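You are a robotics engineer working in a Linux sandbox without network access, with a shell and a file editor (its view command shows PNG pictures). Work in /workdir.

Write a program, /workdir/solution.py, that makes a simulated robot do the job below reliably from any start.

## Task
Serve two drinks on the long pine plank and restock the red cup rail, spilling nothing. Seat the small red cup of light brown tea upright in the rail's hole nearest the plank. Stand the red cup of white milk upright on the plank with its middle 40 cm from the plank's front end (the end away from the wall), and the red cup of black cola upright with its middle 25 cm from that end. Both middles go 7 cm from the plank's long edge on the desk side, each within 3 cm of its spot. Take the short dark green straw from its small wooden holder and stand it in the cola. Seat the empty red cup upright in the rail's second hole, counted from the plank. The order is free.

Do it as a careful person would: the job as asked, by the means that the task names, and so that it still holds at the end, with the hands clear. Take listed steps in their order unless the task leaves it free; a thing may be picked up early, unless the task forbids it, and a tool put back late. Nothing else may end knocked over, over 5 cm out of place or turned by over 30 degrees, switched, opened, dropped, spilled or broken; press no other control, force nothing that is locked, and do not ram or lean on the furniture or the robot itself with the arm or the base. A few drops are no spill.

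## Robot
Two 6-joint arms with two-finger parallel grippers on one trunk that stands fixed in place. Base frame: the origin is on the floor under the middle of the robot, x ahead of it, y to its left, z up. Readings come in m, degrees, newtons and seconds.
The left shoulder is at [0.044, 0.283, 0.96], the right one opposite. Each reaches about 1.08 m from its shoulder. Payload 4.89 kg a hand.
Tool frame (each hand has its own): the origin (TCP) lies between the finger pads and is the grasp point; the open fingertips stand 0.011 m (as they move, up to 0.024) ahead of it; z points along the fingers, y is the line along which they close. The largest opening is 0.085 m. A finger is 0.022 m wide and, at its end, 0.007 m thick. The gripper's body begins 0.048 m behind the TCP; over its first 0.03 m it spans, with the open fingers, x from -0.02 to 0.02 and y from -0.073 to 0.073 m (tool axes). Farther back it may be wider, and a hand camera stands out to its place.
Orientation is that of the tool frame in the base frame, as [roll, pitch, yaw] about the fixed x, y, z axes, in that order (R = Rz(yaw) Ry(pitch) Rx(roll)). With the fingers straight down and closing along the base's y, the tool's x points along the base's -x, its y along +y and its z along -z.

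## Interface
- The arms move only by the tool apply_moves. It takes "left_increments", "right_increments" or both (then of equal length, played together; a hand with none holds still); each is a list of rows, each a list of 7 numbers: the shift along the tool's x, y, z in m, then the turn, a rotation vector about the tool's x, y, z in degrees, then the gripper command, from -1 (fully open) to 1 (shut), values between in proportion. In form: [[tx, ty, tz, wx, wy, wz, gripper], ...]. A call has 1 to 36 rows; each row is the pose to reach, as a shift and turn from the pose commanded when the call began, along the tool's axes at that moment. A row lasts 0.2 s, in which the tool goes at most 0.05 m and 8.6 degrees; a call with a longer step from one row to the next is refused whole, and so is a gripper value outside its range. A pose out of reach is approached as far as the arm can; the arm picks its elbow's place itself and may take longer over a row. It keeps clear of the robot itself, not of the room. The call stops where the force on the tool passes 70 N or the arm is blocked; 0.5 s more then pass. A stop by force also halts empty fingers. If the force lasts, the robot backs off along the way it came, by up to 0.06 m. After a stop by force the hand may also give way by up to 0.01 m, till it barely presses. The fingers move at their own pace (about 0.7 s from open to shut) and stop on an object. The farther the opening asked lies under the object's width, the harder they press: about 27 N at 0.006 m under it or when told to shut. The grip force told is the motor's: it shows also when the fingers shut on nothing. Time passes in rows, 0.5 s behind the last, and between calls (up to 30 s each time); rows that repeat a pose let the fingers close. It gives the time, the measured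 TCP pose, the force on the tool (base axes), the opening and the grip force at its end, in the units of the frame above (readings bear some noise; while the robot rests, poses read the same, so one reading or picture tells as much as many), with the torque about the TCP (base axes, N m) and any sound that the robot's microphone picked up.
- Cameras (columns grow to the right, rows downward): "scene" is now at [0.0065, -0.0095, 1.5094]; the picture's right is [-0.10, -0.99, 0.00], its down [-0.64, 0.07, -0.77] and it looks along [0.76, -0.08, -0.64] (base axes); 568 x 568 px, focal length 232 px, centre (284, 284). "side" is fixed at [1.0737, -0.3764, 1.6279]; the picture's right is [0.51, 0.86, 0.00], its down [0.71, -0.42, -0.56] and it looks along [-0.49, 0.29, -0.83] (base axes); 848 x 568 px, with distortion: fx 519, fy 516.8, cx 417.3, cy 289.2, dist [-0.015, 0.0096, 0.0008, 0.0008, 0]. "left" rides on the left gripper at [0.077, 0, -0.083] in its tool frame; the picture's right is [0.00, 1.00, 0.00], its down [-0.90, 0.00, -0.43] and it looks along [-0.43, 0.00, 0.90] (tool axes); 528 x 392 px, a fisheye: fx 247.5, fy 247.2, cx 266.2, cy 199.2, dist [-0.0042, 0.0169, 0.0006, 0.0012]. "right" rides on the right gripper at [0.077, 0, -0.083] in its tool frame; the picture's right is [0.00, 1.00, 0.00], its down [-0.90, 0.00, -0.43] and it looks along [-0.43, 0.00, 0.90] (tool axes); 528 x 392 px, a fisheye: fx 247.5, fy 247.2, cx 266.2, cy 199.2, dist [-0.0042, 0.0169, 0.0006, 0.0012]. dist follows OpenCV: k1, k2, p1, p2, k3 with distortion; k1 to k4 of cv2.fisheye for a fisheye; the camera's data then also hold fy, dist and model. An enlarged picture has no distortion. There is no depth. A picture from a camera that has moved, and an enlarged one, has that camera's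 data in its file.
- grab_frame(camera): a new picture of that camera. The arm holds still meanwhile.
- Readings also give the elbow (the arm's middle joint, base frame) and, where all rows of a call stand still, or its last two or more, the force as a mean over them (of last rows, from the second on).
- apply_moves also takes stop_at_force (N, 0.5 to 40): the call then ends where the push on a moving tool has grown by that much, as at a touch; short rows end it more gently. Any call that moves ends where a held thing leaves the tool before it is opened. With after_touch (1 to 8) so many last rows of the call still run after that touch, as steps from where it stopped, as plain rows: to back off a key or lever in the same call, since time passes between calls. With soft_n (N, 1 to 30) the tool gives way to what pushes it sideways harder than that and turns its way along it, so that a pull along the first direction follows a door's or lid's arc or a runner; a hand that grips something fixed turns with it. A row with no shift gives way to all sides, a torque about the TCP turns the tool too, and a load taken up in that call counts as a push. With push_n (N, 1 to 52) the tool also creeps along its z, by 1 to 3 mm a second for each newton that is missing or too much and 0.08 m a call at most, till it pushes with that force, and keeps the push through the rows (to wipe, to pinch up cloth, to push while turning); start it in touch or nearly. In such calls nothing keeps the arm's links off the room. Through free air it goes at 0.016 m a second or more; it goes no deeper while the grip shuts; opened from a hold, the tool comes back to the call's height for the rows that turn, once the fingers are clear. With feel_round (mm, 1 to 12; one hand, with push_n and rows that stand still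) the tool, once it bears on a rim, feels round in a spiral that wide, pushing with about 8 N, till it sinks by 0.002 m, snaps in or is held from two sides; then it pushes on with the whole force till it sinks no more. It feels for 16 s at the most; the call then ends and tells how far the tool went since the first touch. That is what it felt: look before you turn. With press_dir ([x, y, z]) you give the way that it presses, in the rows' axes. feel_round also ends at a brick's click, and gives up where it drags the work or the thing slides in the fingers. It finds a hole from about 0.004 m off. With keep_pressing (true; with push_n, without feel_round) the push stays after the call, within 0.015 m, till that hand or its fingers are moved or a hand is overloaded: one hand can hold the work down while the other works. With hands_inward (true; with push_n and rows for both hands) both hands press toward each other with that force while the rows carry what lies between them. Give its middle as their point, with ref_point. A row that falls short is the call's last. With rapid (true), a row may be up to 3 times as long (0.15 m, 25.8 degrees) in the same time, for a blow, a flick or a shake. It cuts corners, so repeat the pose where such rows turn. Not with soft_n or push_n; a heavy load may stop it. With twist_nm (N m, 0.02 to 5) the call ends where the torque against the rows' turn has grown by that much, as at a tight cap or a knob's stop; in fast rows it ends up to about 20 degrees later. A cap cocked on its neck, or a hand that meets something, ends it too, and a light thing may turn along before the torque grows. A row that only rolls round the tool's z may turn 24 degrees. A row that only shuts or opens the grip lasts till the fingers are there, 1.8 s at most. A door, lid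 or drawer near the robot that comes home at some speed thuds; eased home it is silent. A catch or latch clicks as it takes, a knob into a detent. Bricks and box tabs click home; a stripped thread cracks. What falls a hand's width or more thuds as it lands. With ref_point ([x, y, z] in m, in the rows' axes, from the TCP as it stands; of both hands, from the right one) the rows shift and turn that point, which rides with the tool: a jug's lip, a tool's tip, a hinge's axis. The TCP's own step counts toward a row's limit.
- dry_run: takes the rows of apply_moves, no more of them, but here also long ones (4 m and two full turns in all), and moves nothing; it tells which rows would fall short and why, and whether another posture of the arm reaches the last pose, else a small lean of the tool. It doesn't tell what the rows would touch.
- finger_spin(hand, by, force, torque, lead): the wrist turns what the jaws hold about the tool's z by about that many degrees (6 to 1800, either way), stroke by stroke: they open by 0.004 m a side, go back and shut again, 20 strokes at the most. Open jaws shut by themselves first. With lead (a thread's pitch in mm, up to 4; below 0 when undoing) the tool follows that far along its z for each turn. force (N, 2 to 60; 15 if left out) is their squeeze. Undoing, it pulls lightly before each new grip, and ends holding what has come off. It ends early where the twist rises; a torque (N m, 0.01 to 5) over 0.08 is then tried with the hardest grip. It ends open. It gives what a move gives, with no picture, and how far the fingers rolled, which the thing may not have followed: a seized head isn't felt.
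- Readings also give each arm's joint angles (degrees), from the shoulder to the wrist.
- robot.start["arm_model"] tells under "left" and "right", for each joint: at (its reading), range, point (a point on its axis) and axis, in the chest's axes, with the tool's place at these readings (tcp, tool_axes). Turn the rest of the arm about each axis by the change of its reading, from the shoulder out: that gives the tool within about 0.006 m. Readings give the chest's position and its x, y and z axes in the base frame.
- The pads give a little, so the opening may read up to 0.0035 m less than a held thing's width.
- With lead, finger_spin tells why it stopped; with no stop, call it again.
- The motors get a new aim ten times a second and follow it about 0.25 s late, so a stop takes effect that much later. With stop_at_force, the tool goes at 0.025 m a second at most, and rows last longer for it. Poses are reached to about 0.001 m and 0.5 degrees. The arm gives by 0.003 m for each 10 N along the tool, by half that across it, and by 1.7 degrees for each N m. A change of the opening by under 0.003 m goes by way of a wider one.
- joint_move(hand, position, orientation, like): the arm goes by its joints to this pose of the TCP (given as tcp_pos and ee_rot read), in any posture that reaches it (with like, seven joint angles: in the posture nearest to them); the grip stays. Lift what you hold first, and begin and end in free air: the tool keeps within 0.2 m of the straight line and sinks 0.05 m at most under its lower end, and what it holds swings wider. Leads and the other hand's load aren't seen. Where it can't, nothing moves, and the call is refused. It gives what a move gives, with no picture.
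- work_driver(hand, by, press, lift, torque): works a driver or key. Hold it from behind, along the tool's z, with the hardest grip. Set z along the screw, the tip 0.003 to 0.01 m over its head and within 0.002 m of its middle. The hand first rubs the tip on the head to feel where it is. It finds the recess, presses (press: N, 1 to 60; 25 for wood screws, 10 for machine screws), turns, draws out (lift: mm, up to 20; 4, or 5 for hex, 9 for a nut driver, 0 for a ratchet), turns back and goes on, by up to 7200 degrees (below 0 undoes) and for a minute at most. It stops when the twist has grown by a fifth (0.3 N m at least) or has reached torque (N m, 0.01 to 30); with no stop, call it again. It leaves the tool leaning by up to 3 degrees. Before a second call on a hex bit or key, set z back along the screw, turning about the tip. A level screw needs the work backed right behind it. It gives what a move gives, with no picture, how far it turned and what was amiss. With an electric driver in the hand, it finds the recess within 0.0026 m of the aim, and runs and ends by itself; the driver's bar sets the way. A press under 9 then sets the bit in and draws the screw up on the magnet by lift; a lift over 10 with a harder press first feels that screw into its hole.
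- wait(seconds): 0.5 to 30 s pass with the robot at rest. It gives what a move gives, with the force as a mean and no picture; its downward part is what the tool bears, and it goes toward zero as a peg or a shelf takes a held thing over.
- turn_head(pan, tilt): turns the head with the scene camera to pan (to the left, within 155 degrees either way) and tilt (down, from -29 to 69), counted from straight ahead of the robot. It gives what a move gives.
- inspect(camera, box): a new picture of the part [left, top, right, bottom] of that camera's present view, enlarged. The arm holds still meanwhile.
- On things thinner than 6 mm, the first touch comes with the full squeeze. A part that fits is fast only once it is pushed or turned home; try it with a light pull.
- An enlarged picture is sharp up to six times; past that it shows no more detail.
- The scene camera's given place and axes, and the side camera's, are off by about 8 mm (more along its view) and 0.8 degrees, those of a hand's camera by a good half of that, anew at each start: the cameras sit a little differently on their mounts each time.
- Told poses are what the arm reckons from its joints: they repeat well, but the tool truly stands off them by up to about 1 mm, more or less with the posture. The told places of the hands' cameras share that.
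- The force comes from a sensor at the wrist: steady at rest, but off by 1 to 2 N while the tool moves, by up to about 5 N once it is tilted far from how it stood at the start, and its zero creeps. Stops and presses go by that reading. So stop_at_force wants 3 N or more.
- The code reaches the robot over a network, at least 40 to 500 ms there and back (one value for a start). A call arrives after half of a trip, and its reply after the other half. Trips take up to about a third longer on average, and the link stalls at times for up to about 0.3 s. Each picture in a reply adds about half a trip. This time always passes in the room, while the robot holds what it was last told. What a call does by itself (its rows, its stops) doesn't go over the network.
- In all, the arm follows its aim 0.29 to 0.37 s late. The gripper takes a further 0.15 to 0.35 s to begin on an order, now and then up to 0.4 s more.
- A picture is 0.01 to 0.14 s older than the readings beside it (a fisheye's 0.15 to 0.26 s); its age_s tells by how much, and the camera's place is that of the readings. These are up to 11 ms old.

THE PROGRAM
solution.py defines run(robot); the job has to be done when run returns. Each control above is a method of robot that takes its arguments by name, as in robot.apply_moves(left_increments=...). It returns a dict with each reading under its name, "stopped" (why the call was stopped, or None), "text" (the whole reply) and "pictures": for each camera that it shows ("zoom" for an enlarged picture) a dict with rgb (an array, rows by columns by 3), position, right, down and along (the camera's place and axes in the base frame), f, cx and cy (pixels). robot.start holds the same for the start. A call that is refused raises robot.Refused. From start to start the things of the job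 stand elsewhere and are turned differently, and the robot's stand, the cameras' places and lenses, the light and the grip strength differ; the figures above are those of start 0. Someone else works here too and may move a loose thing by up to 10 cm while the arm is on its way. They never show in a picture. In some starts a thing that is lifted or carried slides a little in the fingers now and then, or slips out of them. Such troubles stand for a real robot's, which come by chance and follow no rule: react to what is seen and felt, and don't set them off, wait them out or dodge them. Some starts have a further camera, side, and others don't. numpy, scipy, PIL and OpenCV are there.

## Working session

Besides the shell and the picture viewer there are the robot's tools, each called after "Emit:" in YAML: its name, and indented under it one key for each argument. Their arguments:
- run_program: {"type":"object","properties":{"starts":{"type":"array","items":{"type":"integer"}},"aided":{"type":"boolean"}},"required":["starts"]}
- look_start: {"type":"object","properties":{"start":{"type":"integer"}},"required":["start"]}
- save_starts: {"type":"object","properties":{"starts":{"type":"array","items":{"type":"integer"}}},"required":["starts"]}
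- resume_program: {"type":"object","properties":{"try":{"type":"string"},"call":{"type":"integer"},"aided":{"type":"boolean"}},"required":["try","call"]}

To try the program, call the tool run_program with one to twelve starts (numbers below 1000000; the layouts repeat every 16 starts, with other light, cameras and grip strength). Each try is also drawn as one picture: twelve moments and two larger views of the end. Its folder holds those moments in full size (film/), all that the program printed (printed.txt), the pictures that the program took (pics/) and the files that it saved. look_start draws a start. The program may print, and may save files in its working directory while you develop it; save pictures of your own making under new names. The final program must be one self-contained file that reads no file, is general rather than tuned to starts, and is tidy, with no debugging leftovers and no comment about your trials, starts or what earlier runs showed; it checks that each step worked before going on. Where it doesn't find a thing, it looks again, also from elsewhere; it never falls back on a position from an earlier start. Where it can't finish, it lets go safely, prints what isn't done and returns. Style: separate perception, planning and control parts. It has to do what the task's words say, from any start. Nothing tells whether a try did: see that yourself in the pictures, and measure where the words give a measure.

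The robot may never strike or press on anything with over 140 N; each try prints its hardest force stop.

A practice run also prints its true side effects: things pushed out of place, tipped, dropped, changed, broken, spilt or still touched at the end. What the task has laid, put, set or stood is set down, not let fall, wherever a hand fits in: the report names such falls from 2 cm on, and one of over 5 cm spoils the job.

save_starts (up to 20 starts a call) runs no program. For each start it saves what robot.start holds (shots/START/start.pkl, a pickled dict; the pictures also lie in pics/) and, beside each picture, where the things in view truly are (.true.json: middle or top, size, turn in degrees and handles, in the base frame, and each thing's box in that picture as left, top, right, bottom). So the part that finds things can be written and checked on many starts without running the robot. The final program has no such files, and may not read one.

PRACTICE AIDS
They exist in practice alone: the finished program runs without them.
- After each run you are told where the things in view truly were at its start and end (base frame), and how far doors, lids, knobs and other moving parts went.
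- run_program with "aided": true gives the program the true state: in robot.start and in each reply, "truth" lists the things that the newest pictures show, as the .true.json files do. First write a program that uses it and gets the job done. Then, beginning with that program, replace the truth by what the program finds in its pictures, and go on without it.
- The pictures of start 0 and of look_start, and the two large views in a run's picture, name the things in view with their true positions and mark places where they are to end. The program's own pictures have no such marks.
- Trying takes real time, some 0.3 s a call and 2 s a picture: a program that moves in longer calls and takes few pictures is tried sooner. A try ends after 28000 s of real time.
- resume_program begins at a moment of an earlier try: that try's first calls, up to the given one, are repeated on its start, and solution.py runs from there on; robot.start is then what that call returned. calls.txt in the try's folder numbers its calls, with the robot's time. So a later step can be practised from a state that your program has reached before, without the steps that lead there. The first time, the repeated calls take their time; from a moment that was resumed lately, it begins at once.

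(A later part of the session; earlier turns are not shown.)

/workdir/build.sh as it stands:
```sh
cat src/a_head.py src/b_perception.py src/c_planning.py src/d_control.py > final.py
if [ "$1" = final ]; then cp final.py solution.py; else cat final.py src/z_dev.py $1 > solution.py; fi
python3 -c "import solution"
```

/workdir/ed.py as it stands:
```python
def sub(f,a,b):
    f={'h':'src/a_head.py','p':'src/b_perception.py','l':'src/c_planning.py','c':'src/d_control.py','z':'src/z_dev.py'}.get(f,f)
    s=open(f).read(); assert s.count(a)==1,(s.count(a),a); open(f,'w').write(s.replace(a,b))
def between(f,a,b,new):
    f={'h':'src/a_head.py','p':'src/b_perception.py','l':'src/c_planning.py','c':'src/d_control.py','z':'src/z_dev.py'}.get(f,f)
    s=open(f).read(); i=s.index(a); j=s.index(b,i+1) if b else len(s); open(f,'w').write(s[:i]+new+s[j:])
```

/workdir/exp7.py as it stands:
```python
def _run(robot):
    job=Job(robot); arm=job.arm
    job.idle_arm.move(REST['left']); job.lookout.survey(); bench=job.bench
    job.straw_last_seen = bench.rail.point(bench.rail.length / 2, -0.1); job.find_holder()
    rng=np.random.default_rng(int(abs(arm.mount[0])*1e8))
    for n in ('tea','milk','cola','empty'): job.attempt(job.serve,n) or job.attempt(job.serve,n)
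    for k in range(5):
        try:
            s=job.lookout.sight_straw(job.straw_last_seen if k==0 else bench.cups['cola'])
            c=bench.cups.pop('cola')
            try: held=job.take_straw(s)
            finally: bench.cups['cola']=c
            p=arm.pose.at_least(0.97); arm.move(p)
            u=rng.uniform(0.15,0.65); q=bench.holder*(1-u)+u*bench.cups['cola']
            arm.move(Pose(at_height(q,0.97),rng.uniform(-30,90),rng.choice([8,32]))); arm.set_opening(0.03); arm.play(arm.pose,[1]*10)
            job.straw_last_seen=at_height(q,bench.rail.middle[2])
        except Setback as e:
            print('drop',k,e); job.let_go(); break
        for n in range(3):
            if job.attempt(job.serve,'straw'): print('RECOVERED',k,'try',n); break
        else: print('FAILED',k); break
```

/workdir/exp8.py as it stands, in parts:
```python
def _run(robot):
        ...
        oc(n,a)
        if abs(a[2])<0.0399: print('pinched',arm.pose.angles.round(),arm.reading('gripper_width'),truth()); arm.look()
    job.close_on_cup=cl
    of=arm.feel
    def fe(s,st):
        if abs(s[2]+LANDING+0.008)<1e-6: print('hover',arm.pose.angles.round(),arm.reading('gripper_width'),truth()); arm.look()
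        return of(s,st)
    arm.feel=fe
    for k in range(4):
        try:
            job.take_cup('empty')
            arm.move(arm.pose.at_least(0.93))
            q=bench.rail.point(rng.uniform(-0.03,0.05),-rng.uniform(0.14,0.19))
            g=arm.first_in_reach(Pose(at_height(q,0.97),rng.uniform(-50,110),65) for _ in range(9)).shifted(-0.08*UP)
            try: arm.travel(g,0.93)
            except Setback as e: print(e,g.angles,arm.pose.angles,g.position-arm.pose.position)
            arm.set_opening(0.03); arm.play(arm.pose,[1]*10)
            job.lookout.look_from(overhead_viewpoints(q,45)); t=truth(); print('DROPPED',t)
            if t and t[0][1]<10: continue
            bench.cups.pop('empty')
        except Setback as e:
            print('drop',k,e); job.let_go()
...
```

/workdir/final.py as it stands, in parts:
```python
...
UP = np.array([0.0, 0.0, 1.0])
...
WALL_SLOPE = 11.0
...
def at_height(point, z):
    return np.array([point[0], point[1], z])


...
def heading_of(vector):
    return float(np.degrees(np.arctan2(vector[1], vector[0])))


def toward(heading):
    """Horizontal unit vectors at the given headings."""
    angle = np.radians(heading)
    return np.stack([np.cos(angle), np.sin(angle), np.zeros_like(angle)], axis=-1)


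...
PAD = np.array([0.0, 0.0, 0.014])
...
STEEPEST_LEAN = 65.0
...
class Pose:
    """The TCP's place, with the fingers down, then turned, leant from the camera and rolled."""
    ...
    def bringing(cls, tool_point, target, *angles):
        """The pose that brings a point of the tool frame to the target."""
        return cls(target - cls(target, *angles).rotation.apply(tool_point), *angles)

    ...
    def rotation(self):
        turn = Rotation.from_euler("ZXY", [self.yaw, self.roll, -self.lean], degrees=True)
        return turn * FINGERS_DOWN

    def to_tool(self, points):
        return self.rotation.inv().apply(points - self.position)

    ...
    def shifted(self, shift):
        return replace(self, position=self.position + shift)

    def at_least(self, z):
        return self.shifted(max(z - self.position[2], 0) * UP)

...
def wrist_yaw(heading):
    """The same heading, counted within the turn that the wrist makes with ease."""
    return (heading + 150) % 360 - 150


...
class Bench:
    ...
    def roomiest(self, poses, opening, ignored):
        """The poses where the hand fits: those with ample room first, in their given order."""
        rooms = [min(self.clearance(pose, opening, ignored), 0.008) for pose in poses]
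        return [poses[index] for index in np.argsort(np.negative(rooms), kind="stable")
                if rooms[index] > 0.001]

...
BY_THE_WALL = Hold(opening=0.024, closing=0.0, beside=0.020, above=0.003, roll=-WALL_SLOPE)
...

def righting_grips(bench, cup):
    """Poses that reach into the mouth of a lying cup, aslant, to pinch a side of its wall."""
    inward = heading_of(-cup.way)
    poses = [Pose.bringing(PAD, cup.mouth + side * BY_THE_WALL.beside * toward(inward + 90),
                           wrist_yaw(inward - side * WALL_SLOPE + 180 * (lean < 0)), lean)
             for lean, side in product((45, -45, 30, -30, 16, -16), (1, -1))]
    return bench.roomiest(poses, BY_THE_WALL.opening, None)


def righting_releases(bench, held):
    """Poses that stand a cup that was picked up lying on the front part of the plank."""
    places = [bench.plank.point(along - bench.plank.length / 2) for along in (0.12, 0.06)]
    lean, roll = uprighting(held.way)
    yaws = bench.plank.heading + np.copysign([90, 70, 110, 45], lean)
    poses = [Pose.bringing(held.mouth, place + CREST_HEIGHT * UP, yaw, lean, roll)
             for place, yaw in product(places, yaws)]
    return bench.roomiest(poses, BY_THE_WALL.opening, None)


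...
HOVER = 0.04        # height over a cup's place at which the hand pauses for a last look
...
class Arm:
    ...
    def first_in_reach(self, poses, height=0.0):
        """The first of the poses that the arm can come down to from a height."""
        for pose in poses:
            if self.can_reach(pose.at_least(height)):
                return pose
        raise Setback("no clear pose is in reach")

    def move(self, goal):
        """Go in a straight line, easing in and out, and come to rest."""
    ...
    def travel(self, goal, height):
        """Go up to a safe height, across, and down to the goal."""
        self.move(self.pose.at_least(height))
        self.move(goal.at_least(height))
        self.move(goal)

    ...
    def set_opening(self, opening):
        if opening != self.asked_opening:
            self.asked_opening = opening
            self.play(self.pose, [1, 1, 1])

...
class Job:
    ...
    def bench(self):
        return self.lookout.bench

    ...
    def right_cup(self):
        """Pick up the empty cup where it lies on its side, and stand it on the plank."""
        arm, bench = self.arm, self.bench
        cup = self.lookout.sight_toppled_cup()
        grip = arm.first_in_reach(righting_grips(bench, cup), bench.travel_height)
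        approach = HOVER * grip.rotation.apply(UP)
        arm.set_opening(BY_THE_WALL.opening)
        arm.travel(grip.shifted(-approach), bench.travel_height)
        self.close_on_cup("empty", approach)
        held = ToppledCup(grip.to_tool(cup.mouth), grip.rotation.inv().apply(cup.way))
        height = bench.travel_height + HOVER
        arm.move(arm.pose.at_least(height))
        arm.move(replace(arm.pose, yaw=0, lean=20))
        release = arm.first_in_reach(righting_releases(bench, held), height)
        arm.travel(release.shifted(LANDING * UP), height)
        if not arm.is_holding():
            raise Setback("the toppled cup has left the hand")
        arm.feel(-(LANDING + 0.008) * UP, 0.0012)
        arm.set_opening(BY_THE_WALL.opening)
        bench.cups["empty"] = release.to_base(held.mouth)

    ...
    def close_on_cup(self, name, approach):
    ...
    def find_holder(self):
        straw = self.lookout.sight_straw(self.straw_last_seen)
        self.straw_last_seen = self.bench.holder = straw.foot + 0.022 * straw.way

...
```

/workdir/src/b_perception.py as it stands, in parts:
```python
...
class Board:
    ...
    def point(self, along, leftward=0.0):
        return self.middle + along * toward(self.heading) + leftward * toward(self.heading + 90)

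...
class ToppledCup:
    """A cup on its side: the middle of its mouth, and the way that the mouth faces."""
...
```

Emit:
run_program:
  starts: [111,3,7]
  aided: true

```text
start 111: the program ran to its end; ended at 342 s after 265 calls; force stops 0; side effects: none; picture: runs/033_start111/film.png
truly, at the start (base frame, m): blue-marked cup middle [0.542, -0.143, 0.832], turned 74.0 degrees; fourth cup rail hole top [0.467, -0.065, 0.775], turned -90.0 degrees; cup middle [0.469, 0.028, 0.799], turned 10.0 degrees; serving plank top [0.7, -0.18, 0.808], turned -90.0 degrees; cup middle [0.463, 0.116, 0.799], turned -40.0 degrees; short stirring straw middle [0.571, 0.225, 0.791], turned -50.0 degrees; cup middle [0.68, 0.07, 0.774], turned -90.0 degrees; third cup rail hole top [0.469, 0.028, 0.775], turned -90.0 degrees; straw holder middle [0.568, 0.229, 0.764], turned -50.0 degrees; usb connector middle [0.788, 0.253, 0.755], turned -74.0 degrees; barrel connector middle [0.792, 0.298, 0.755], turned -115.0 degrees
truly, at the end (base frame, m): blue-marked cup middle [0.468, -0.066, 0.799], turned 74.0 degrees; fourth cup rail hole top [0.467, -0.065, 0.775], turned -90.0 degrees; cup middle [0.469, 0.028, 0.799], turned 10.0 degrees; serving plank top [0.7, -0.18, 0.808], turned -90.0 degrees; cup middle [0.463, 0.116, 0.799], turned -40.0 degrees; short stirring straw middle [0.571, 0.225, 0.791], turned -50.0 degrees; cup middle [0.665, 0.185, 0.77], turned -180.0 degrees; third cup rail hole top [0.469, 0.028, 0.775], turned -90.0 degrees; measuring spoon middle [1.044, -0.119, 0.859], turned 86.0 degrees; spoon rest middle [1.042, -0.171, 0.834], turned -107.0 degrees; tripod head knob middle [0.973, -0.332, 0.803], turned to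 0.0 degrees (shut 0.0, open 270.0); tripod head middle [0.985, -0.374, 0.815], turned -94.0 degrees; tripod head plate middle [0.996, -0.395, 0.833], turned to 0.0 degrees (shut 0.0, open 180.0); foam bowl middle [1.06, -0.006, 0.773], turned -90.0 degrees; dowel middle [1.073, -0.282, 0.79], turned -112.0 degrees
truly, parts that move: tripod head knob turns from 0 (shut) to 270 (open) degrees: 0 at the start, 0 to 0 on the way, 0 at the end; tripod head plate turns from 0 (shut) to 180 (open) degrees: 0 at the start, 0 to 0 on the way, 0 at the end
DROPPED [([0.658, 0.011, 0.774], 0)]
DROPPED [([0.677, 0.137, 0.77], 79)]
seen [0.676 0.138 0.769] 88 [([0.677, 0.137, 0.77], 79)]
pinched [-81.  16.   0.] 0.0092 [([0.673, 0.134, 0.771], 78)]
hover [-90. -63.  11.] 0.0088 [([0.519, -0.182, 0.848], 9)]
AFTER 1 0 [([0.516, -0.181, 0.832], 0)]
DROPPED [([0.665, 0.185, 0.77], 79)]
seen [0.665 0.188 0.769] 67 [([0.665, 0.185, 0.77], 79)]
Setback: no clear pose is in reach.
drop 3 the empty cup is not standing anywhere in view

start 3: the program ran to its end; ended at 300 s after 218 calls; force stops 0; side effects: none; picture: runs/033_start3/film.png
truly, at the start (base frame, m): blue-marked cup middle [0.543, -0.176, 0.832], turned 10.0 degrees; fourth cup rail hole top [0.467, -0.065, 0.775], turned -90.0 degrees; cup middle [0.469, 0.028, 0.799], turned 10.0 degrees; serving plank top [0.7, -0.18, 0.808], turned -90.0 degrees; cup middle [0.463, 0.116, 0.799], turned -40.0 degrees; short stirring straw middle [0.571, 0.225, 0.791], turned -50.0 degrees; cup middle [0.643, 0.068, 0.774], turned -80.0 degrees; third cup rail hole top [0.469, 0.028, 0.775], turned -90.0 degrees; straw holder middle [0.568, 0.229, 0.764], turned -50.0 degrees; tripod head knob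 middle [0.973, -0.332, 0.803], turned to 0.0 degrees (shut 0.0, open 270.0); tripod head plate middle [0.996, -0.395, 0.833], turned to 0.0 degrees (shut 0.0, open 180.0); usb connector middle [0.788, 0.253, 0.755], turned -74.0 degrees; tripod head middle [0.985, -0.374, 0.815], turned -94.0 degrees; barrel connector middle [0.792, 0.298, 0.755], turned -115.0 degrees
truly, at the end (base frame, m): blue-marked cup middle [0.467, -0.065, 0.799], turned 11.0 degrees; fourth cup rail hole top [0.467, -0.065, 0.775], turned -90.0 degrees; cup middle [0.469, 0.028, 0.799], turned 10.0 degrees; serving plank top [0.7, -0.18, 0.808], turned -90.0 degrees; cup middle [0.463, 0.116, 0.799], turned -40.0 degrees; short stirring straw middle [0.571, 0.225, 0.791], turned -50.0 degrees; cup middle [0.727, 0.193, 0.774], turned 178.0 degrees; third cup rail hole top [0.469, 0.028, 0.775], turned -90.0 degrees; measuring spoon middle [1.044, -0.119, 0.859], turned 86.0 degrees; spoon rest middle [1.042, -0.171, 0.834], turned -107.0 degrees; tripod head knob middle [0.973, -0.332, 0.803], turned to 0.0 degrees (shut 0.0, open 270.0); tripod head middle [0.985, -0.374, 0.815], turned -94.0 degrees; tripod head plate middle [0.996, -0.395, 0.833], turned to 0.0 degrees (shut 0.0, open 180.0); foam bowl middle [1.06, -0.006, 0.773], turned -90.0 degrees; dowel middle [1.073, -0.282, 0.79], turned -112.0 degrees
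truly, parts that move: tripod head knob turns from 0 (shut) to 270 (open) degrees: 0 at the start, 0 to 0 on the way, 0 at the end; tripod head plate turns from 0 (shut) to 180 (open) degrees: 0 at the start, 0 to 0 on the way, 0 at the end
DROPPED [([0.695, 0.122, 0.774], 0)]
DROPPED [([0.725, 0.192, 0.774], 180)]
seen [0.72  0.189 0.769] -157 [([0.725, 0.192, 0.774], 180)]
Setback: the fingers found no hold on the empty cup.
drop 2 the empty cup is not standing anywhere in view

start 7: the program ran to its end; ended at 309 s after 251 calls; force stops 0; side effects: none; picture: runs/033_start7/film.png
truly, at the start (base frame, m): blue-marked cup middle [0.653, -0.19, 0.832], turned -112.0 degrees; fourth cup rail hole top [0.567, -0.115, 0.775], turned -90.0 degrees; cup middle [0.569, -0.022, 0.799], turned 10.0 degrees; serving plank top [0.8, -0.23, 0.808], turned -90.0 degrees; cup middle [0.563, 0.066, 0.799], turned -40.0 degrees; short stirring straw middle [0.671, 0.175, 0.791], turned -50.0 degrees; cup middle [0.731, 0.019, 0.774], turned -23.0 degrees; third cup rail hole top [0.569, -0.022, 0.775], turned -90.0 degrees; straw holder middle [0.668, 0.179, 0.764], turned -50.0 degrees
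truly, at the end (base frame, m): blue-marked cup middle [0.567, -0.115, 0.799], turned -113.0 degrees; fourth cup rail hole top [0.567, -0.115, 0.775], turned -90.0 degrees; cup middle [0.569, -0.022, 0.799], turned 10.0 degrees; serving plank top [0.8, -0.23, 0.808], turned -90.0 degrees; cup middle [0.563, 0.066, 0.799], turned -40.0 degrees; short stirring straw middle [0.671, 0.175, 0.791], turned -50.0 degrees; cup middle [0.813, 0.116, 0.77], turned -59.0 degrees; third cup rail hole top [0.569, -0.022, 0.775], turned -90.0 degrees; measuring spoon middle [1.144, -0.168, 0.859], turned 86.0 degrees; spoon rest middle [1.142, -0.221, 0.834], turned -106.0 degrees; tripod head knob middle [1.073, -0.382, 0.803], turned to 0.0 degrees (shut 0.0, open 270.0); tripod head middle [1.085, -0.424, 0.815], turned -94.0 degrees; tripod head plate middle [1.096, -0.445, 0.833], turned to 0.0 degrees (shut 0.0, open 180.0); foam bowl middle [1.16, -0.055, 0.773], turned -90.0 degrees
truly, parts that move: tripod head knob turns from 0 (shut) to 270 (open) degrees: 0 at the start, 0 to 0 on the way, 0 at the end; tripod head plate turns from 0 (shut) to 180 (open) degrees: 0 at the start, 0 to 0 on the way, 0 at the end
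DROPPED [([0.793, 0.098, 0.774], 0)]
DROPPED [([0.774, 0.012, 0.774], 0)]
DROPPED [([0.813, 0.116, 0.77], 79)]
seen [0.816 0.117 0.769] 34 [([0.813, 0.116, 0.77], 79)]
Setback: no clear pose is in reach.
drop 3 the empty cup is not standing anywhere in view
```

```bash
cd /workdir && grep -l "left the\|not seen in the hand" runs/0[0-2]*/printed.txt | while read f; do echo "== $f"; grep -v "^ " $f | cut -c1-170 | head -8; done 2>/dev/null | head -90
```

```text
== runs/010_start0/printed.txt
0 (0, 1.5, 70, 42): #0 45.9/14 #1 45.6/14 #25 45.9/14 #50 45.9/14 #75 45.6/14 | n=80 last ['45.6/11', '45.9/14', '45.6/13']
1 (0, 8, 70, 42): #0 44.3/8 #1 44.0/8 #21 41.8/0stopped in row 7 (right hand): the held thing left the tool; the commanded pose is now the measured one CRACK[False, True,
2 (0, 1.5, 70, 43): #0 45.3/8 #1 45.6/9 #25 45.3/7 #50 45.0/5 #75 45.0/6 | n=80 last ['45.0/6', '45.3/5', '45.3/7']
3 (0, 8, 70, 43): #0 45.6/8 #1 45.3/8 #25 45.3/6 #40 43.1/0stopped in row 7 (right hand): the held thing left the tool; the commanded pose is now the measured one CRACK[F
== runs/010_start1/printed.txt
0 (0, 8, 70, 42): #0 45.4/15 #1 45.1/12 #25 45.4/16 #50 45.1/13 #75 45.1/12 | n=80 last ['45.4/15', '45.4/15', '45.4/13']
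1 (0, 1.5, 70, 43): #0 45.1/7 #1 45.1/6 #3 43.2/0stopped in row 7 (right hand): the held thing left the tool; the commanded pose is now the measured one CRACK[False, True
2 (0, 8, 70, 43): #0 45.1/7 #1 43.2/0stopped in row 7 (right hand): the held thing left the tool; the commanded pose is now the measured one CRACK[False, True, False] | n
3 (0, 1.5, 70, 42): #0 44.5/10 #1 44.2/9stopped in row 7 (right hand): the held thing left the tool; the commanded pose is now the measured one CRACK[False, True, False] 
== runs/010_start12/printed.txt
0 (0, 8, 70, 43): #0 46.0/11 #1 45.5/9 #25 46.0/10 #50 45.5/8 #75 46.4/10 | n=80 last ['45.5/8', '46.4/10', '46.4/11']
1 (0, 1.5, 70, 42): #0 44.9/8 #1 44.4/9 #25 44.0/6 #50 44.4/7 #75 44.4/6 | n=80 last ['44.0/6', '44.4/7', '44.0/6']
2 (0, 8, 70, 42): #0 44.4/6 #1 44.0/5 #25 44.0/5 #46 42.9/2stopped in row 7 (right hand): the held thing left the tool; the commanded pose is now the measured one CRACK[F
3 (0, 1.5, 70, 43): #0 45.5/6 #1 45.1/8 #25 45.1/8 #50 44.9/5 #75 45.5/6 | n=80 last ['45.1/6', '44.9/6', '44.9/6']
== runs/010_start3/printed.txt
0 (0, 1.5, 70, 43): #0 46.0/12 #1 46.4/13 #25 46.0/12 #50 46.4/13 #75 46.0/12 | n=80 last ['45.6/10', '45.6/12', '46.0/12']
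1 (0, 8, 70, 43): #0 46.0/8 #1 45.6/8 #25 45.2/7 #38 44.4/3stopped in row 7 (right hand): the held thing left the tool; the commanded pose is now the measured one DENT | 
2 (0, 1.5, 70, 42): #0 44.4/8 #1 44.4/8 #6 41.6/0stopped in row 7 (right hand): the held thing left the tool; the commanded pose is now the measured one CRACK[False, True
3 (0, 8, 70, 42): #0 44.4/8 #1 44.4/9stopped in row 7 (right hand): the held thing left the tool; the commanded pose is now the measured onestopped in row 6 (right hand):
== runs/012_start108/printed.txt
#127 186s serve_cup>take_cup>set_opening (511.9 116.8 819.9) w43.5 f0.1 F[-0.1, 0.2, 0.1] STOP stopped in row 3 (right hand): the held thing left the 
Setback: the fingers found no hold on the cola cup.
Setback: the cola cup is not standing anywhere in view.
Setback: the cola cup is not standing anywhere in view.
Setback: the cola cup is not standing anywhere in view.
Setback: the cola cup is not standing anywhere in view.
Setback: the cola cup is not standing anywhere in view.
Setback: the cola cup is not standing anywhere in view.
== runs/012_start111/printed.txt
#98 138s serve_cup>take_cup>set_opening (468.4 28.2 820.6) w43.6 f0.0 F[-0.3, 0.6, 0.1] STOP stopped in row 3 (right hand): the held thing left the to
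Setback: the milk cup is no longer seen in the hand.
Setback: the milk cup is not standing anywhere in view.
Setback: the milk cup is not standing anywhere in view.
Setback: the milk cup is not standing anywhere in view.
Setback: the milk cup is not standing anywhere in view.
#311 312s serve_cup>take_cup>set_opening (462.3 116.6 821.3) w44.0 f2.1 F[-0.1, 0.1, 1.8] STOP stopped in row 3 (right hand): the held thing left the 
Setback: the cola cup is no longer seen in the hand.
== runs/016_start103/printed.txt
milk near [(array([-0.5, -2.1, -2.5]), 0.8472222222222222)] [ 0.8 -0.6 -5.6]
touch False
milk 0 0.0085 32.4 seen [-1.5 -2.3  0. ] true [ 1.6 -0.9 -5.8] 1
milk 0.06 0.0085 32.0 seen [-1.5 -3.   0. ] true [ 0.7 -0.9 -5.7] 1
milk 0.12 0.0085 32.0 seen [-1.5 -2.3  0. ] true [ 0.8 -0.6 -6.4] 1
milk 0.03 0.0085 31.3 seen [-1.5 -2.2  0. ] true [ 1.2 -0.9 -6.2] 1
touch True [0.2 0.4 0.5] [0.1, 0.4, 0.9]
cola near [(array([-0.1, -1.8, -2.9]), 0.8472222222222222)] [ 0.9 -1.2 -5.6]
== runs/018_start1/printed.txt
empty 2 the empty cup is no longer under the hand
#392 595s _run>put_cup>move (733.7 77.2 872.9) w0.0 f27.8 F[0.0, -1.1, 0.0] STOP stopped in row 1 (right hand): the held thing left the tool; the comm
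empty 5 a move was stopped: stopped in row 1 (right hand): the held thing left the tool; the commanded pose is now the measured one
== runs/018_start110/printed.txt
milk 4 the milk cup is no longer seen in the hand
empty 0 no clear pose is in reach
#277 494s _run>put_cup>move (491.2 116.1 933.3) w0.0 f18.2 F[0.4, -1.4, 0.1] STOP stopped in row 9 (right hand): the held thing left the tool; the com
cola 4 a move was stopped: stopped in row 9 (right hand): the held thing left the tool; the commanded pose is now the measured one
== runs/020_start103/printed.txt
#277 457s _run>put_cup>move (710.3 19.7 872.6) w0.0 f23.9 F[-0.4, 0.1, -0.2] STOP stopped in row 9 (right hand): the held thing left the tool; the com
empty 2 a move was stopped: stopped in row 9 (right hand): the held thing left the tool; the commanded pose is now the measured one
== runs/020_start110/printed.txt
empty 2 the empty cup is no longer under the hand
#599 1048s _run>put_straw>move (677.0 -53.8 973.3) w0.0 f17.5 F[0.0, -1.2, 0.1]  EXTRA [('heard', 'thud')]
straw 1 the straw is not seen in the hand
#602 1049s _run>sight_cup>identify>move (677.0 -53.8 973.3) w0.0 f17.9 F[0.2, -1.2, 0.0] STOP stopped in row 1 (right hand): the held thing left the t
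straw 2 no clear pose is in reach
straw 3 the fingers missed the straw
straw 4 no clear pose is in reach
straw 5 no clear pose is in reach
== runs/020_start5/printed.txt
#336 644s _run>put_cup>move (710.0 21.4 872.1) w0.0 f22.3 F[0.2, 0.0, 0.0] STOP stopped in row 13 (right hand): the held thing left the tool; the comm
empty 5 a move was stopped: stopped in row 13 (right hand): the held thing left the tool; the commanded pose is now the measured one
#527 1021s _run>move (567.6 52.4 969.6) w0.0 f20.4 F[1.7, 1.0, -0.3]  EXTRA [('heard', 'thud')]
straw 0 the straw is not seen in the hand
#530 1023s _run>sight_cup>identify>move (567.5 52.4 969.6) w0.0 f20.3 F[1.4, 0.4, 0.0] STOP stopped in row 1 (right hand): the held thing left the too
straw 1 the straw is nowhere in view
== runs/027_start1/printed.txt
drop 0 the empty cup is no longer under the hand
DROPPED [([0.787, -0.031, 0.77], 79)]
seen [ 0.785 -0.028  0.779] 0.021 -69 [([0.787, -0.031, 0.77], 79)]
#146 204s _run>right_cup>rep>set_opening (778.6 -13.2 779.4) w31.4 f0.2 F[-0.1, 1.1, 0.2] STOP stopped in row 3 (right hand): the held thing left the 
closings 32.6/7 32.6/8 33.3/5 32.6/7 33.3/5 31.4/0crack
Setback: the fingers missed the toppled cup.
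drop 2 the empty cup is not standing anywhere in view
== runs/027_start108/printed.txt
DROPPED [([0.73, 0.053, 0.77], 79)]
seen [0.731 0.057 0.78 ] 0.021 -117 [([0.73, 0.053, 0.77], 79)]
#119 186s _run>right_cup>rep>set_opening (738.0 71.6 781.3) w31.5 f0.0 F[0.4, 0.0, -0.4] STOP stopped in row 3 (right hand): the held thing left the t
closings 32.9/7 31.5/0crack 31.5/0 31.5/0 31.5/0 31.5/0
Setback: the fingers missed the toppled cup.
drop 1 the empty cup is not standing anywhere in view
```

```bash
cd /workdir && cat > /tmp/e.py <<'EOF'
import sys; sys.path.insert(0,'/workdir')
from ed import *
sub('l','(45, -45, 30, -30, 16, -16)','(45, -45, 30, -30, 16, -16, 5)')
sub('l','''    yaws = bench.plank.heading + np.copysign([90, 70, 110, 45], lean)
''','''    lean = np.clip(lean, -STEEPEST_LEAN, STEEPEST_LEAN)
    yaws = bench.plank.heading + np.copysign([90, 70, 110, 45], lean)
''')
sub('exp8.py',"q=bench.rail.point(rng.uniform(-0.03,0.05),-rng.uniform(0.14,0.19))","q=bench.rail.point(rng.uniform(-0.1,-0.02),-rng.uniform(0.13,0.17))")
sub('exp8.py',"rng.uniform(-50,110),65) for _ in range(9)).shifted(-0.08*UP)","rng.uniform(-50,110),rng.uniform(45,65)) for _ in range(9)).shifted(-0.06*UP)")
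sub('exp8.py',"for k in range(4):","for k in range(6):")
EOF
python3 /tmp/e.py; sh build.sh exp8.py
```

```text
(no output)
```

Emit:
run_program:
  starts: [111,3,7,108]
  aided: true

```text
start 111: the program ran to its end; ended at 557 s after 365 calls; force stops 0; side effects: cup was dropped, not set down; picture: runs/034_start111/film.png
truly, at the start (base frame, m): blue-marked cup middle [0.542, -0.143, 0.832], turned 74.0 degrees; fourth cup rail hole top [0.467, -0.065, 0.775], turned -90.0 degrees; cup middle [0.469, 0.028, 0.799], turned 10.0 degrees; serving plank top [0.7, -0.18, 0.808], turned -90.0 degrees; cup middle [0.463, 0.116, 0.799], turned -40.0 degrees; short stirring straw middle [0.571, 0.225, 0.791], turned -50.0 degrees; cup middle [0.68, 0.07, 0.774], turned -90.0 degrees; third cup rail hole top [0.469, 0.028, 0.775], turned -90.0 degrees; straw holder middle [0.568, 0.229, 0.764], turned -50.0 degrees; usb connector middle [0.788, 0.253, 0.755], turned -74.0 degrees; barrel connector middle [0.792, 0.298, 0.755], turned -115.0 degrees
truly, at the end (base frame, m): blue-marked cup middle [0.467, -0.066, 0.799], turned 74.0 degrees; fourth cup rail hole top [0.467, -0.065, 0.775], turned -90.0 degrees; cup middle [0.469, 0.028, 0.799], turned 10.0 degrees; serving plank top [0.7, -0.18, 0.808], turned -90.0 degrees; cup middle [0.463, 0.116, 0.799], turned -40.0 degrees; short stirring straw middle [0.571, 0.225, 0.791], turned -50.0 degrees; cup middle [0.693, 0.052, 0.77], turned -153.0 degrees; third cup rail hole top [0.469, 0.028, 0.775], turned -90.0 degrees; usb connector middle [0.788, 0.253, 0.755], turned -74.0 degrees; straw holder middle [0.568, 0.229, 0.764], turned -50.0 degrees; barrel connector middle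 [0.792, 0.298, 0.755], turned -115.0 degrees; measuring spoon middle [1.044, -0.119, 0.859], turned 86.0 degrees; foam bowl middle [1.06, -0.006, 0.773], turned -90.0 degrees; glass bowl middle [1.015, 0.203, 0.793], turned -90.0 degrees; spoon rest middle [1.042, -0.171, 0.834], turned -107.0 degrees; tripod head knob middle [0.973, -0.332, 0.803], turned to 0.0 degrees (shut 0.0, open 270.0)
truly, parts that move: tripod head knob turns from 0 (shut) to 270 (open) degrees: 0 at the start, 0 to 0 on the way, 0 at the end; tripod head plate turns from 0 (shut) to 180 (open) degrees: 0 at the start, 0 to 0 on the way, 0 at the end
DROPPED [([0.671, -0.006, 0.774], 0)]
DROPPED [([0.665, 0.156, 0.77], 79)]
seen [0.664 0.158 0.769] 75 [([0.665, 0.156, 0.77], 79)]
pinched [-116.    5.   -0.] 0.0073 [([0.658, 0.152, 0.771], 81)]
hover [-90. -65. -11.] 0.0064 [([0.516, -0.183, 0.846], 8)]
AFTER 1 0 [([0.514, -0.184, 0.832], 0)]
DROPPED [([0.685, 0.003, 0.774], 0)]
DROPPED [([0.643, -0.044, 0.77], 80)]
seen [ 0.643 -0.042  0.769] -149 [([0.643, -0.044, 0.77], 80)]
pinched [200. -30.   0.] 0.0092 [([0.646, -0.04, 0.77], 79)]
hover [90. 49. 11.] 0.0088 [([0.522, -0.181, 0.849], 3)]
AFTER 3 0 [([0.524, -0.181, 0.832], 0)]
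DROPPED [([0.654, 0.03, 0.774], 0)]
DROPPED [([0.693, 0.052, 0.77], 80)]
seen [0.692 0.053 0.769] -46 [([0.693, 0.052, 0.77], 80)]
Setback: the hand did not get where it was sent.

start 3: the program ran to its end; ended at 329 s after 225 calls; force stops 0; side effects: none; picture: runs/034_start3/film.png
truly, at the start (base frame, m): blue-marked cup middle [0.543, -0.176, 0.832], turned 10.0 degrees; fourth cup rail hole top [0.467, -0.065, 0.775], turned -90.0 degrees; cup middle [0.469, 0.028, 0.799], turned 10.0 degrees; serving plank top [0.7, -0.18, 0.808], turned -90.0 degrees; cup middle [0.463, 0.116, 0.799], turned -40.0 degrees; short stirring straw middle [0.571, 0.225, 0.791], turned -50.0 degrees; cup middle [0.643, 0.068, 0.774], turned -80.0 degrees; third cup rail hole top [0.469, 0.028, 0.775], turned -90.0 degrees; straw holder middle [0.568, 0.229, 0.764], turned -50.0 degrees; tripod head knob middle [0.973, -0.332, 0.803], turned to 0.0 degrees (shut 0.0, open 270.0); tripod head plate middle [0.996, -0.395, 0.833], turned to 0.0 degrees (shut 0.0, open 180.0); usb connector middle [0.788, 0.253, 0.755], turned -74.0 degrees; tripod head middle [0.985, -0.374, 0.815], turned -94.0 degrees; barrel connector middle [0.792, 0.298, 0.755], turned -115.0 degrees
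truly, at the end (base frame, m): blue-marked cup middle [0.467, -0.066, 0.799], turned 11.0 degrees; fourth cup rail hole top [0.467, -0.065, 0.775], turned -90.0 degrees; cup middle [0.469, 0.028, 0.799], turned 10.0 degrees; serving plank top [0.7, -0.18, 0.808], turned -90.0 degrees; cup middle [0.463, 0.116, 0.799], turned -40.0 degrees; short stirring straw middle [0.571, 0.225, 0.791], turned -50.0 degrees; cup middle [0.699, 0.088, 0.77], turned 131.0 degrees; third cup rail hole top [0.469, 0.028, 0.775], turned -90.0 degrees; measuring spoon middle [1.044, -0.119, 0.859], turned 86.0 degrees; spoon rest middle [1.042, -0.171, 0.834], turned -107.0 degrees; tripod head knob middle [0.973, -0.332, 0.803], turned to 0.0 degrees (shut 0.0, open 270.0); tripod head middle [0.985, -0.374, 0.815], turned -94.0 degrees; tripod head plate middle [0.996, -0.395, 0.833], turned to 0.0 degrees (shut 0.0, open 180.0); foam bowl middle [1.06, -0.006, 0.773], turned -90.0 degrees; dowel middle [1.073, -0.282, 0.79], turned -112.0 degrees
truly, parts that move: tripod head knob turns from 0 (shut) to 270 (open) degrees: 0 at the start, 0 to 0 on the way, 0 at the end; tripod head plate turns from 0 (shut) to 180 (open) degrees: 0 at the start, 0 to 0 on the way, 0 at the end
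DROPPED [([0.595, 0.033, 0.77], 79)]
seen [0.596 0.033 0.769] -161 [([0.595, 0.033, 0.77], 79)]
pinched [188. -30.   0.] 0.0108 [([0.596, 0.035, 0.77], 78)]
hover [90. 49. 11.] 0.0108 [([0.521, -0.181, 0.852], 1)]
AFTER 0 0 [([0.522, -0.182, 0.832], 0)]
DROPPED [([0.697, 0.091, 0.77], 79)]
seen [0.698 0.092 0.769] 41 [([0.697, 0.091, 0.77], 79)]
Setback: the fingers met something on their way to the empty cup.
drop 2 the empty cup is not standing anywhere in view

start 7: the program ran to its end; ended at 213 s after 165 calls; force stops 0; side effects: none; picture: runs/034_start7/film.png
truly, at the start (base frame, m): blue-marked cup middle [0.653, -0.19, 0.832], turned -112.0 degrees; fourth cup rail hole top [0.567, -0.115, 0.775], turned -90.0 degrees; cup middle [0.569, -0.022, 0.799], turned 10.0 degrees; serving plank top [0.8, -0.23, 0.808], turned -90.0 degrees; cup middle [0.563, 0.066, 0.799], turned -40.0 degrees; short stirring straw middle [0.671, 0.175, 0.791], turned -50.0 degrees; cup middle [0.731, 0.019, 0.774], turned -23.0 degrees; third cup rail hole top [0.569, -0.022, 0.775], turned -90.0 degrees; straw holder middle [0.668, 0.179, 0.764], turned -50.0 degrees
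truly, at the end (base frame, m): blue-marked cup middle [0.567, -0.116, 0.799], turned -113.0 degrees; fourth cup rail hole top [0.567, -0.115, 0.775], turned -90.0 degrees; cup middle [0.569, -0.022, 0.799], turned 10.0 degrees; serving plank top [0.8, -0.23, 0.808], turned -90.0 degrees; cup middle [0.563, 0.066, 0.799], turned -40.0 degrees; short stirring straw middle [0.669, 0.182, 0.791], turned -66.0 degrees; cup middle [0.693, 0.119, 0.77], turned -165.0 degrees; third cup rail hole top [0.569, -0.022, 0.775], turned -90.0 degrees; measuring spoon middle [1.144, -0.168, 0.859], turned 86.0 degrees; spoon rest middle [1.142, -0.221, 0.834], turned -106.0 degrees; tripod head knob middle [1.073, -0.382, 0.803], turned to 0.0 degrees (shut 0.0, open 270.0); tripod head middle [1.085, -0.424, 0.815], turned -94.0 degrees; tripod head plate middle [1.096, -0.445, 0.833], turned to 0.0 degrees (shut 0.0, open 180.0); foam bowl middle [1.16, -0.055, 0.773], turned -90.0 degrees
truly, parts that move: tripod head knob turns from 0 (shut) to 270 (open) degrees: 0 at the start, 0 to 0 on the way, 0 at the end; tripod head plate turns from 0 (shut) to 180 (open) degrees: 0 at the start, 0 to 0 on the way, 0 at the end
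DROPPED [([0.693, 0.119, 0.77], 79)]
seen [0.691 0.119 0.769] 97 [([0.693, 0.119, 0.77], 79)]
Setback: the fingers met something on their way to the empty cup.
drop 1 the empty cup is not standing anywhere in view

start 108: the program ran to its end; ended at 314 s after 229 calls; force stops 0; side effects: none; picture: runs/034_start108/film.png
truly, at the start (base frame, m): blue-marked cup middle [0.587, -0.209, 0.832], turned -142.0 degrees; fourth cup rail hole top [0.517, -0.065, 0.775], turned -90.0 degrees; cup middle [0.519, 0.028, 0.799], turned 10.0 degrees; serving plank top [0.75, -0.18, 0.808], turned -90.0 degrees; cup middle [0.513, 0.116, 0.799], turned -40.0 degrees; short stirring straw middle [0.621, 0.225, 0.791], turned -50.0 degrees; cup middle [0.68, 0.082, 0.774], turned 46.0 degrees; third cup rail hole top [0.519, 0.028, 0.775], turned -90.0 degrees; straw holder middle [0.618, 0.229, 0.764], turned -50.0 degrees
truly, at the end (base frame, m): blue-marked cup middle [0.516, -0.066, 0.799], turned -142.0 degrees; fourth cup rail hole top [0.517, -0.065, 0.775], turned -90.0 degrees; cup middle [0.519, 0.028, 0.799], turned 10.0 degrees; serving plank top [0.75, -0.18, 0.808], turned -90.0 degrees; cup middle [0.513, 0.116, 0.799], turned -40.0 degrees; short stirring straw middle [0.621, 0.225, 0.791], turned -50.0 degrees; cup middle [0.74, 0.071, 0.77], turned 55.0 degrees; third cup rail hole top [0.519, 0.028, 0.775], turned -90.0 degrees; measuring spoon middle [1.094, -0.119, 0.859], turned 86.0 degrees; spoon rest middle [1.092, -0.171, 0.834], turned -107.0 degrees; tripod head knob middle [1.023, -0.332, 0.803], turned to 0.0 degrees (shut 0.0, open 270.0); tripod head middle [1.035, -0.374, 0.815], turned -94.0 degrees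; tripod head plate middle [1.046, -0.395, 0.833], turned to 0.0 degrees (shut 0.0, open 180.0); dowel middle [1.123, -0.282, 0.79], turned -112.0 degrees; foam bowl middle [1.11, -0.006, 0.773], turned -90.0 degrees
truly, parts that move: tripod head knob turns from 0 (shut) to 270 (open) degrees: 0 at the start, 0 to 0 on the way, 0 at the end; tripod head plate turns from 0 (shut) to 180 (open) degrees: 0 at the start, 0 to 0 on the way, 0 at the end
DROPPED [([0.632, 0.061, 0.77], 79)]
seen [0.632 0.063 0.768] -137 [([0.632, 0.061, 0.77], 79)]
pinched [-126.  -30.    0.] 0.0101 [([0.636, 0.063, 0.77], 80)]
hover [ 90.  49. -11.] 0.0101 [([0.568, -0.18, 0.85], 7)]
AFTER 0 0 [([0.566, -0.18, 0.832], 0)]
DROPPED [([0.74, 0.071, 0.77], 79)]
seen [0.739 0.072 0.768] -22 [([0.74, 0.071, 0.77], 79)]
Setback: the hand did not get where it was sent.
drop 2 the empty cup is not standing anywhere in view
```

```bash
cd /workdir && for s in 111 3 7 108; do echo == $s; grep -B9 "^Setback" runs/034_start$s/trace.txt | cut -c1-220; done
```

```text
== 111
seen [0.692 0.053 0.769] -46 [([0.693, 0.052, 0.77], 80)]
#360 546s _run>right_cup>set_opening (745.6 65.8 900.8) w24.0 f0.0 F[-0.2, 0.6, 0.0] J[26, 60, 0, 32, 85, 91, -13]  
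#361 548s _run>right_cup>move (745.3 65.6 926.8) w24.0 f0.1 F[-0.1, 0.8, -1.0] J[26, 60, 0, 28, 81, 91, -13]  
  TEXT ['right hand out of reach, approached as far as the arm can: row 22 (row 22: joint 3 at its end (1 is at the shoulder); short by 0.002 m and 4.0 degrees)']
#362 553s _run>right_cup>move (752.0 29.9 926.5) w24.0 f0.1 F[0.2, 1.6, 0.1] J[14, 75, 0, 2, 48, 57, -136]  
  TEXT ['right hand out of reach, approached as far as the arm can: row 2 (row 2: joint 3 at its end (1 is at the shoulder); short by 0.003 m and 4.0 degrees)']
#363 554s _run>right_cup>move (749.8 28.7 925.6) w24.0 f0.0 F[-0.2, 1.5, 0.6] J[14, 75, 0, 2, 47, 57, -137]  
  TEXT ['right hand out of reach, approached as far as the arm can: row 2 (row 2: joint 3 at its end (1 is at the shoulder); short by 0.005 m and 3.0 degrees)']
#364 555s _run>right_cup>move (748.9 27.5 925.5) w24.0 f0.1 F[-0.2, 1.5, 0.2] J[14, 73, 0, 5, 49, 57, -137]  
Setback: the hand did not get where it was sent.
== 3
  dry _run>right_cup>first_in_reach>can_reach right hand would fall short: row 5 (row 5: joint 3 at its end (1 is at the shoulder); short by 0.005
  dry _run>right_cup>first_in_reach>can_reach right hand would fall short: row 4, 5 (row 4: joint 3 at its end (1 is at the shoulder); short by 0.
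  dry _run>right_cup>first_in_reach>can_reach right hand would fall short: row 4, 5 (row 4: joint 3 at its end (1 is at the shoulder); short by 0.
  dry _run>right_cup>first_in_reach>can_reach right hand would fall short: row 5 (row 5: joint 6 at its end (1 is at the shoulder); short by 0.002
#176 273s _run>right_cup>set_opening (739.8 127.7 905.5) w23.6 f0.1 F[0.3, 0.2, -0.5] J[30, 61, 0, 31, 92, 89, -8]  
#177 275s _run>right_cup>move (739.9 127.6 926.5) w23.6 f0.0 F[0.3, 0.1, -0.8] J[30, 60, 0, 28, 89, 89, -8]  
#178 282s _run>right_cup>move (705.3 126.2 926.9) w23.6 f0.0 F[0.4, 0.3, -0.3] J[31, 58, 0, 32, 86, 91, 159]  
#179 285s _run>right_cup>move (705.0 126.5 827.5) w23.6 f0.1 F[0.3, 0.0, -0.3] J[31, 61, 0, 41, 98, 91, 159]  
#180 287s cl>close_on_cup>fe>feel (704.2 126.3 819.8) w23.6 f0.2 F[0.3, 0.2, 0.0] J[31, 61, 0, 42, 99, 91, 159] STOP stopped in row 4 (right hand): the force on the tool changed by as muc 
Setback: the fingers met something on their way to the empty cup.
== 7
  dry _run>right_cup>first_in_reach>can_reach right hand would fall short: row 4, 5 (row 4: joint 3 at its end (1 is at the shoulder); short by 0.
  dry _run>right_cup>first_in_reach>can_reach right hand would fall short: row 1, 2, 3, 4, 5 (row 1: joint 3 at its end (1 is at the shoulder); sh
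  dry _run>right_cup>first_in_reach>can_reach right hand would fall short: row 2, 3, 4, 5 (row 2: joint 3 at its end (1 is at the shoulder); short
  dry _run>right_cup>first_in_reach>can_reach right hand would fall short: row 5 (row 5: joint 3 at its end (1 is at the shoulder); short by 0.005
#112 160s _run>right_cup>set_opening (710.7 162.9 905.3) w23.5 f0.1 F[-0.6, 0.6, -0.2] J[33, 61, 0, 31, 92, 90, -8]  
#113 162s _run>right_cup>move (710.9 163.7 926.9) w23.5 f0.1 F[-0.6, 0.0, -0.2] J[33, 61, 0, 28, 89, 90, -8]  
#114 168s _run>right_cup>move (660.3 164.9 926.8) w23.5 f0.0 F[0.2, 0.3, -1.4] J[42, 72, 0, 7, 66, 117, 117]  
#115 170s _run>right_cup>move (660.3 165.2 819.3) w23.5 f0.1 F[0.1, -0.4, -2.1] J[42, 70, 0, 26, 83, 117, 117]  
#116 172s cl>close_on_cup>fe>feel (661.2 163.3 818.4) w23.5 f0.4 F[0.1, -0.6, -0.9] J[42, 70, 0, 26, 84, 117, 117] STOP stopped in row 3 (right hand): the force on the tool changed by as muc 
Setback: the fingers met something on their way to the empty cup.
== 108
  dry _run>right_cup>first_in_reach>can_reach right hand would fall short: row 1, 2, 3, 4, 5 (row 1: joint 3 at its end (1 is at the shoulder); sh
#174 263s _run>right_cup>set_opening (787.6 80.9 904.5) w24.3 f0.1 F[-0.5, 0.0, 0.2] J[25, 64, 0, 26, 89, 89, -8]  
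#175 265s _run>right_cup>move (787.9 81.2 925.4) w24.3 f0.1 F[0.2, 0.4, -0.2] J[25, 64, 0, 22, 86, 89, -8]  
  TEXT ['right hand out of reach, approached as far as the arm can: row 24 (row 24: joint 3 at its end (1 is at the shoulder); short by 0.003 m and 2.0 degrees)']
#176 271s _run>right_cup>move (772.9 28.6 925.1) w24.3 f0.0 F[0.4, 0.4, -0.3] J[16, 74, 0, 2, 57, 67, -132]  
  TEXT ['right hand out of reach, approached as far as the arm can: row 2 (row 2: joint 3 at its end (1 is at the shoulder); short by 0.004 m and 1.0 degrees)']
#177 272s _run>right_cup>move (771.9 28.9 924.9) w24.3 f0.0 F[0.3, 0.5, -0.8] J[16, 74, 0, 2, 57, 67, -133]  
  TEXT ['right hand out of reach, approached as far as the arm can: row 2 (row 2: joint 3 at its end (1 is at the shoulder); short by 0.005 m and 1.0 degrees)']
#178 273s _run>right_cup>move (772.0 28.0 924.8) w24.3 f0.0 F[0.2, 0.5, -0.7] J[16, 74, 0, 1, 56, 67, -133]  
Setback: the hand did not get where it was sent.
```

```bash
cd /workdir && cat > /tmp/e.py <<'EOF'
import sys; sys.path.insert(0,'/workdir')
from ed import *
between('l','def righting_grips(bench, cup):','def righting_releases','''def righting_grips(bench, cup, approach):
    """Poses from which the approach puts a finger aslant into the mouth of a lying cup."""
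    inward = heading_of(approach)
    beside = BY_THE_WALL.beside * toward(inward + 90)
    poses = [Pose.bringing(PAD, cup.mouth + side * beside - approach,
                           wrist_yaw(inward - side * WALL_SLOPE + 180 * (lean < 0)), lean)
             for lean, side in product((45, -45, 30, -30, 16, -16, 5), (1, -1))]
    return bench.roomiest(poses, BY_THE_WALL.opening, None)


''')
between('c','        grip = arm.first_in_reach(righting_grips','        height = bench.travel_height + HOVER','''        approach = 0.02 * toward(heading_of(-cup.way))
        ready = arm.first_in_reach(righting_grips(bench, cup, approach), bench.travel_height)
        arm.set_opening(BY_THE_WALL.opening)
        arm.travel(ready, bench.travel_height)
        self.close_on_cup("empty", approach)
        held = ToppledCup(arm.pose.to_tool(cup.mouth), arm.pose.rotation.inv().apply(cup.way))
''')
sub('c','''        height = bench.travel_height + HOVER
        arm.move(arm.pose.at_least(height))
        arm.move(replace(arm.pose, yaw=0, lean=20))
''','''        height = bench.travel_height + HOVER
        arm.travel(Pose(at_height(arm.pose.position, height), lean=20), bench.travel_height)
''')
sub('exp8.py',"    rng=","    job.straw_last_seen = bench.rail.point(bench.rail.length / 2, -0.1); job.find_holder()\n    rng=")
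EOF
python3 /tmp/e.py; sh build.sh exp8.py
```

```text
(no output)
```

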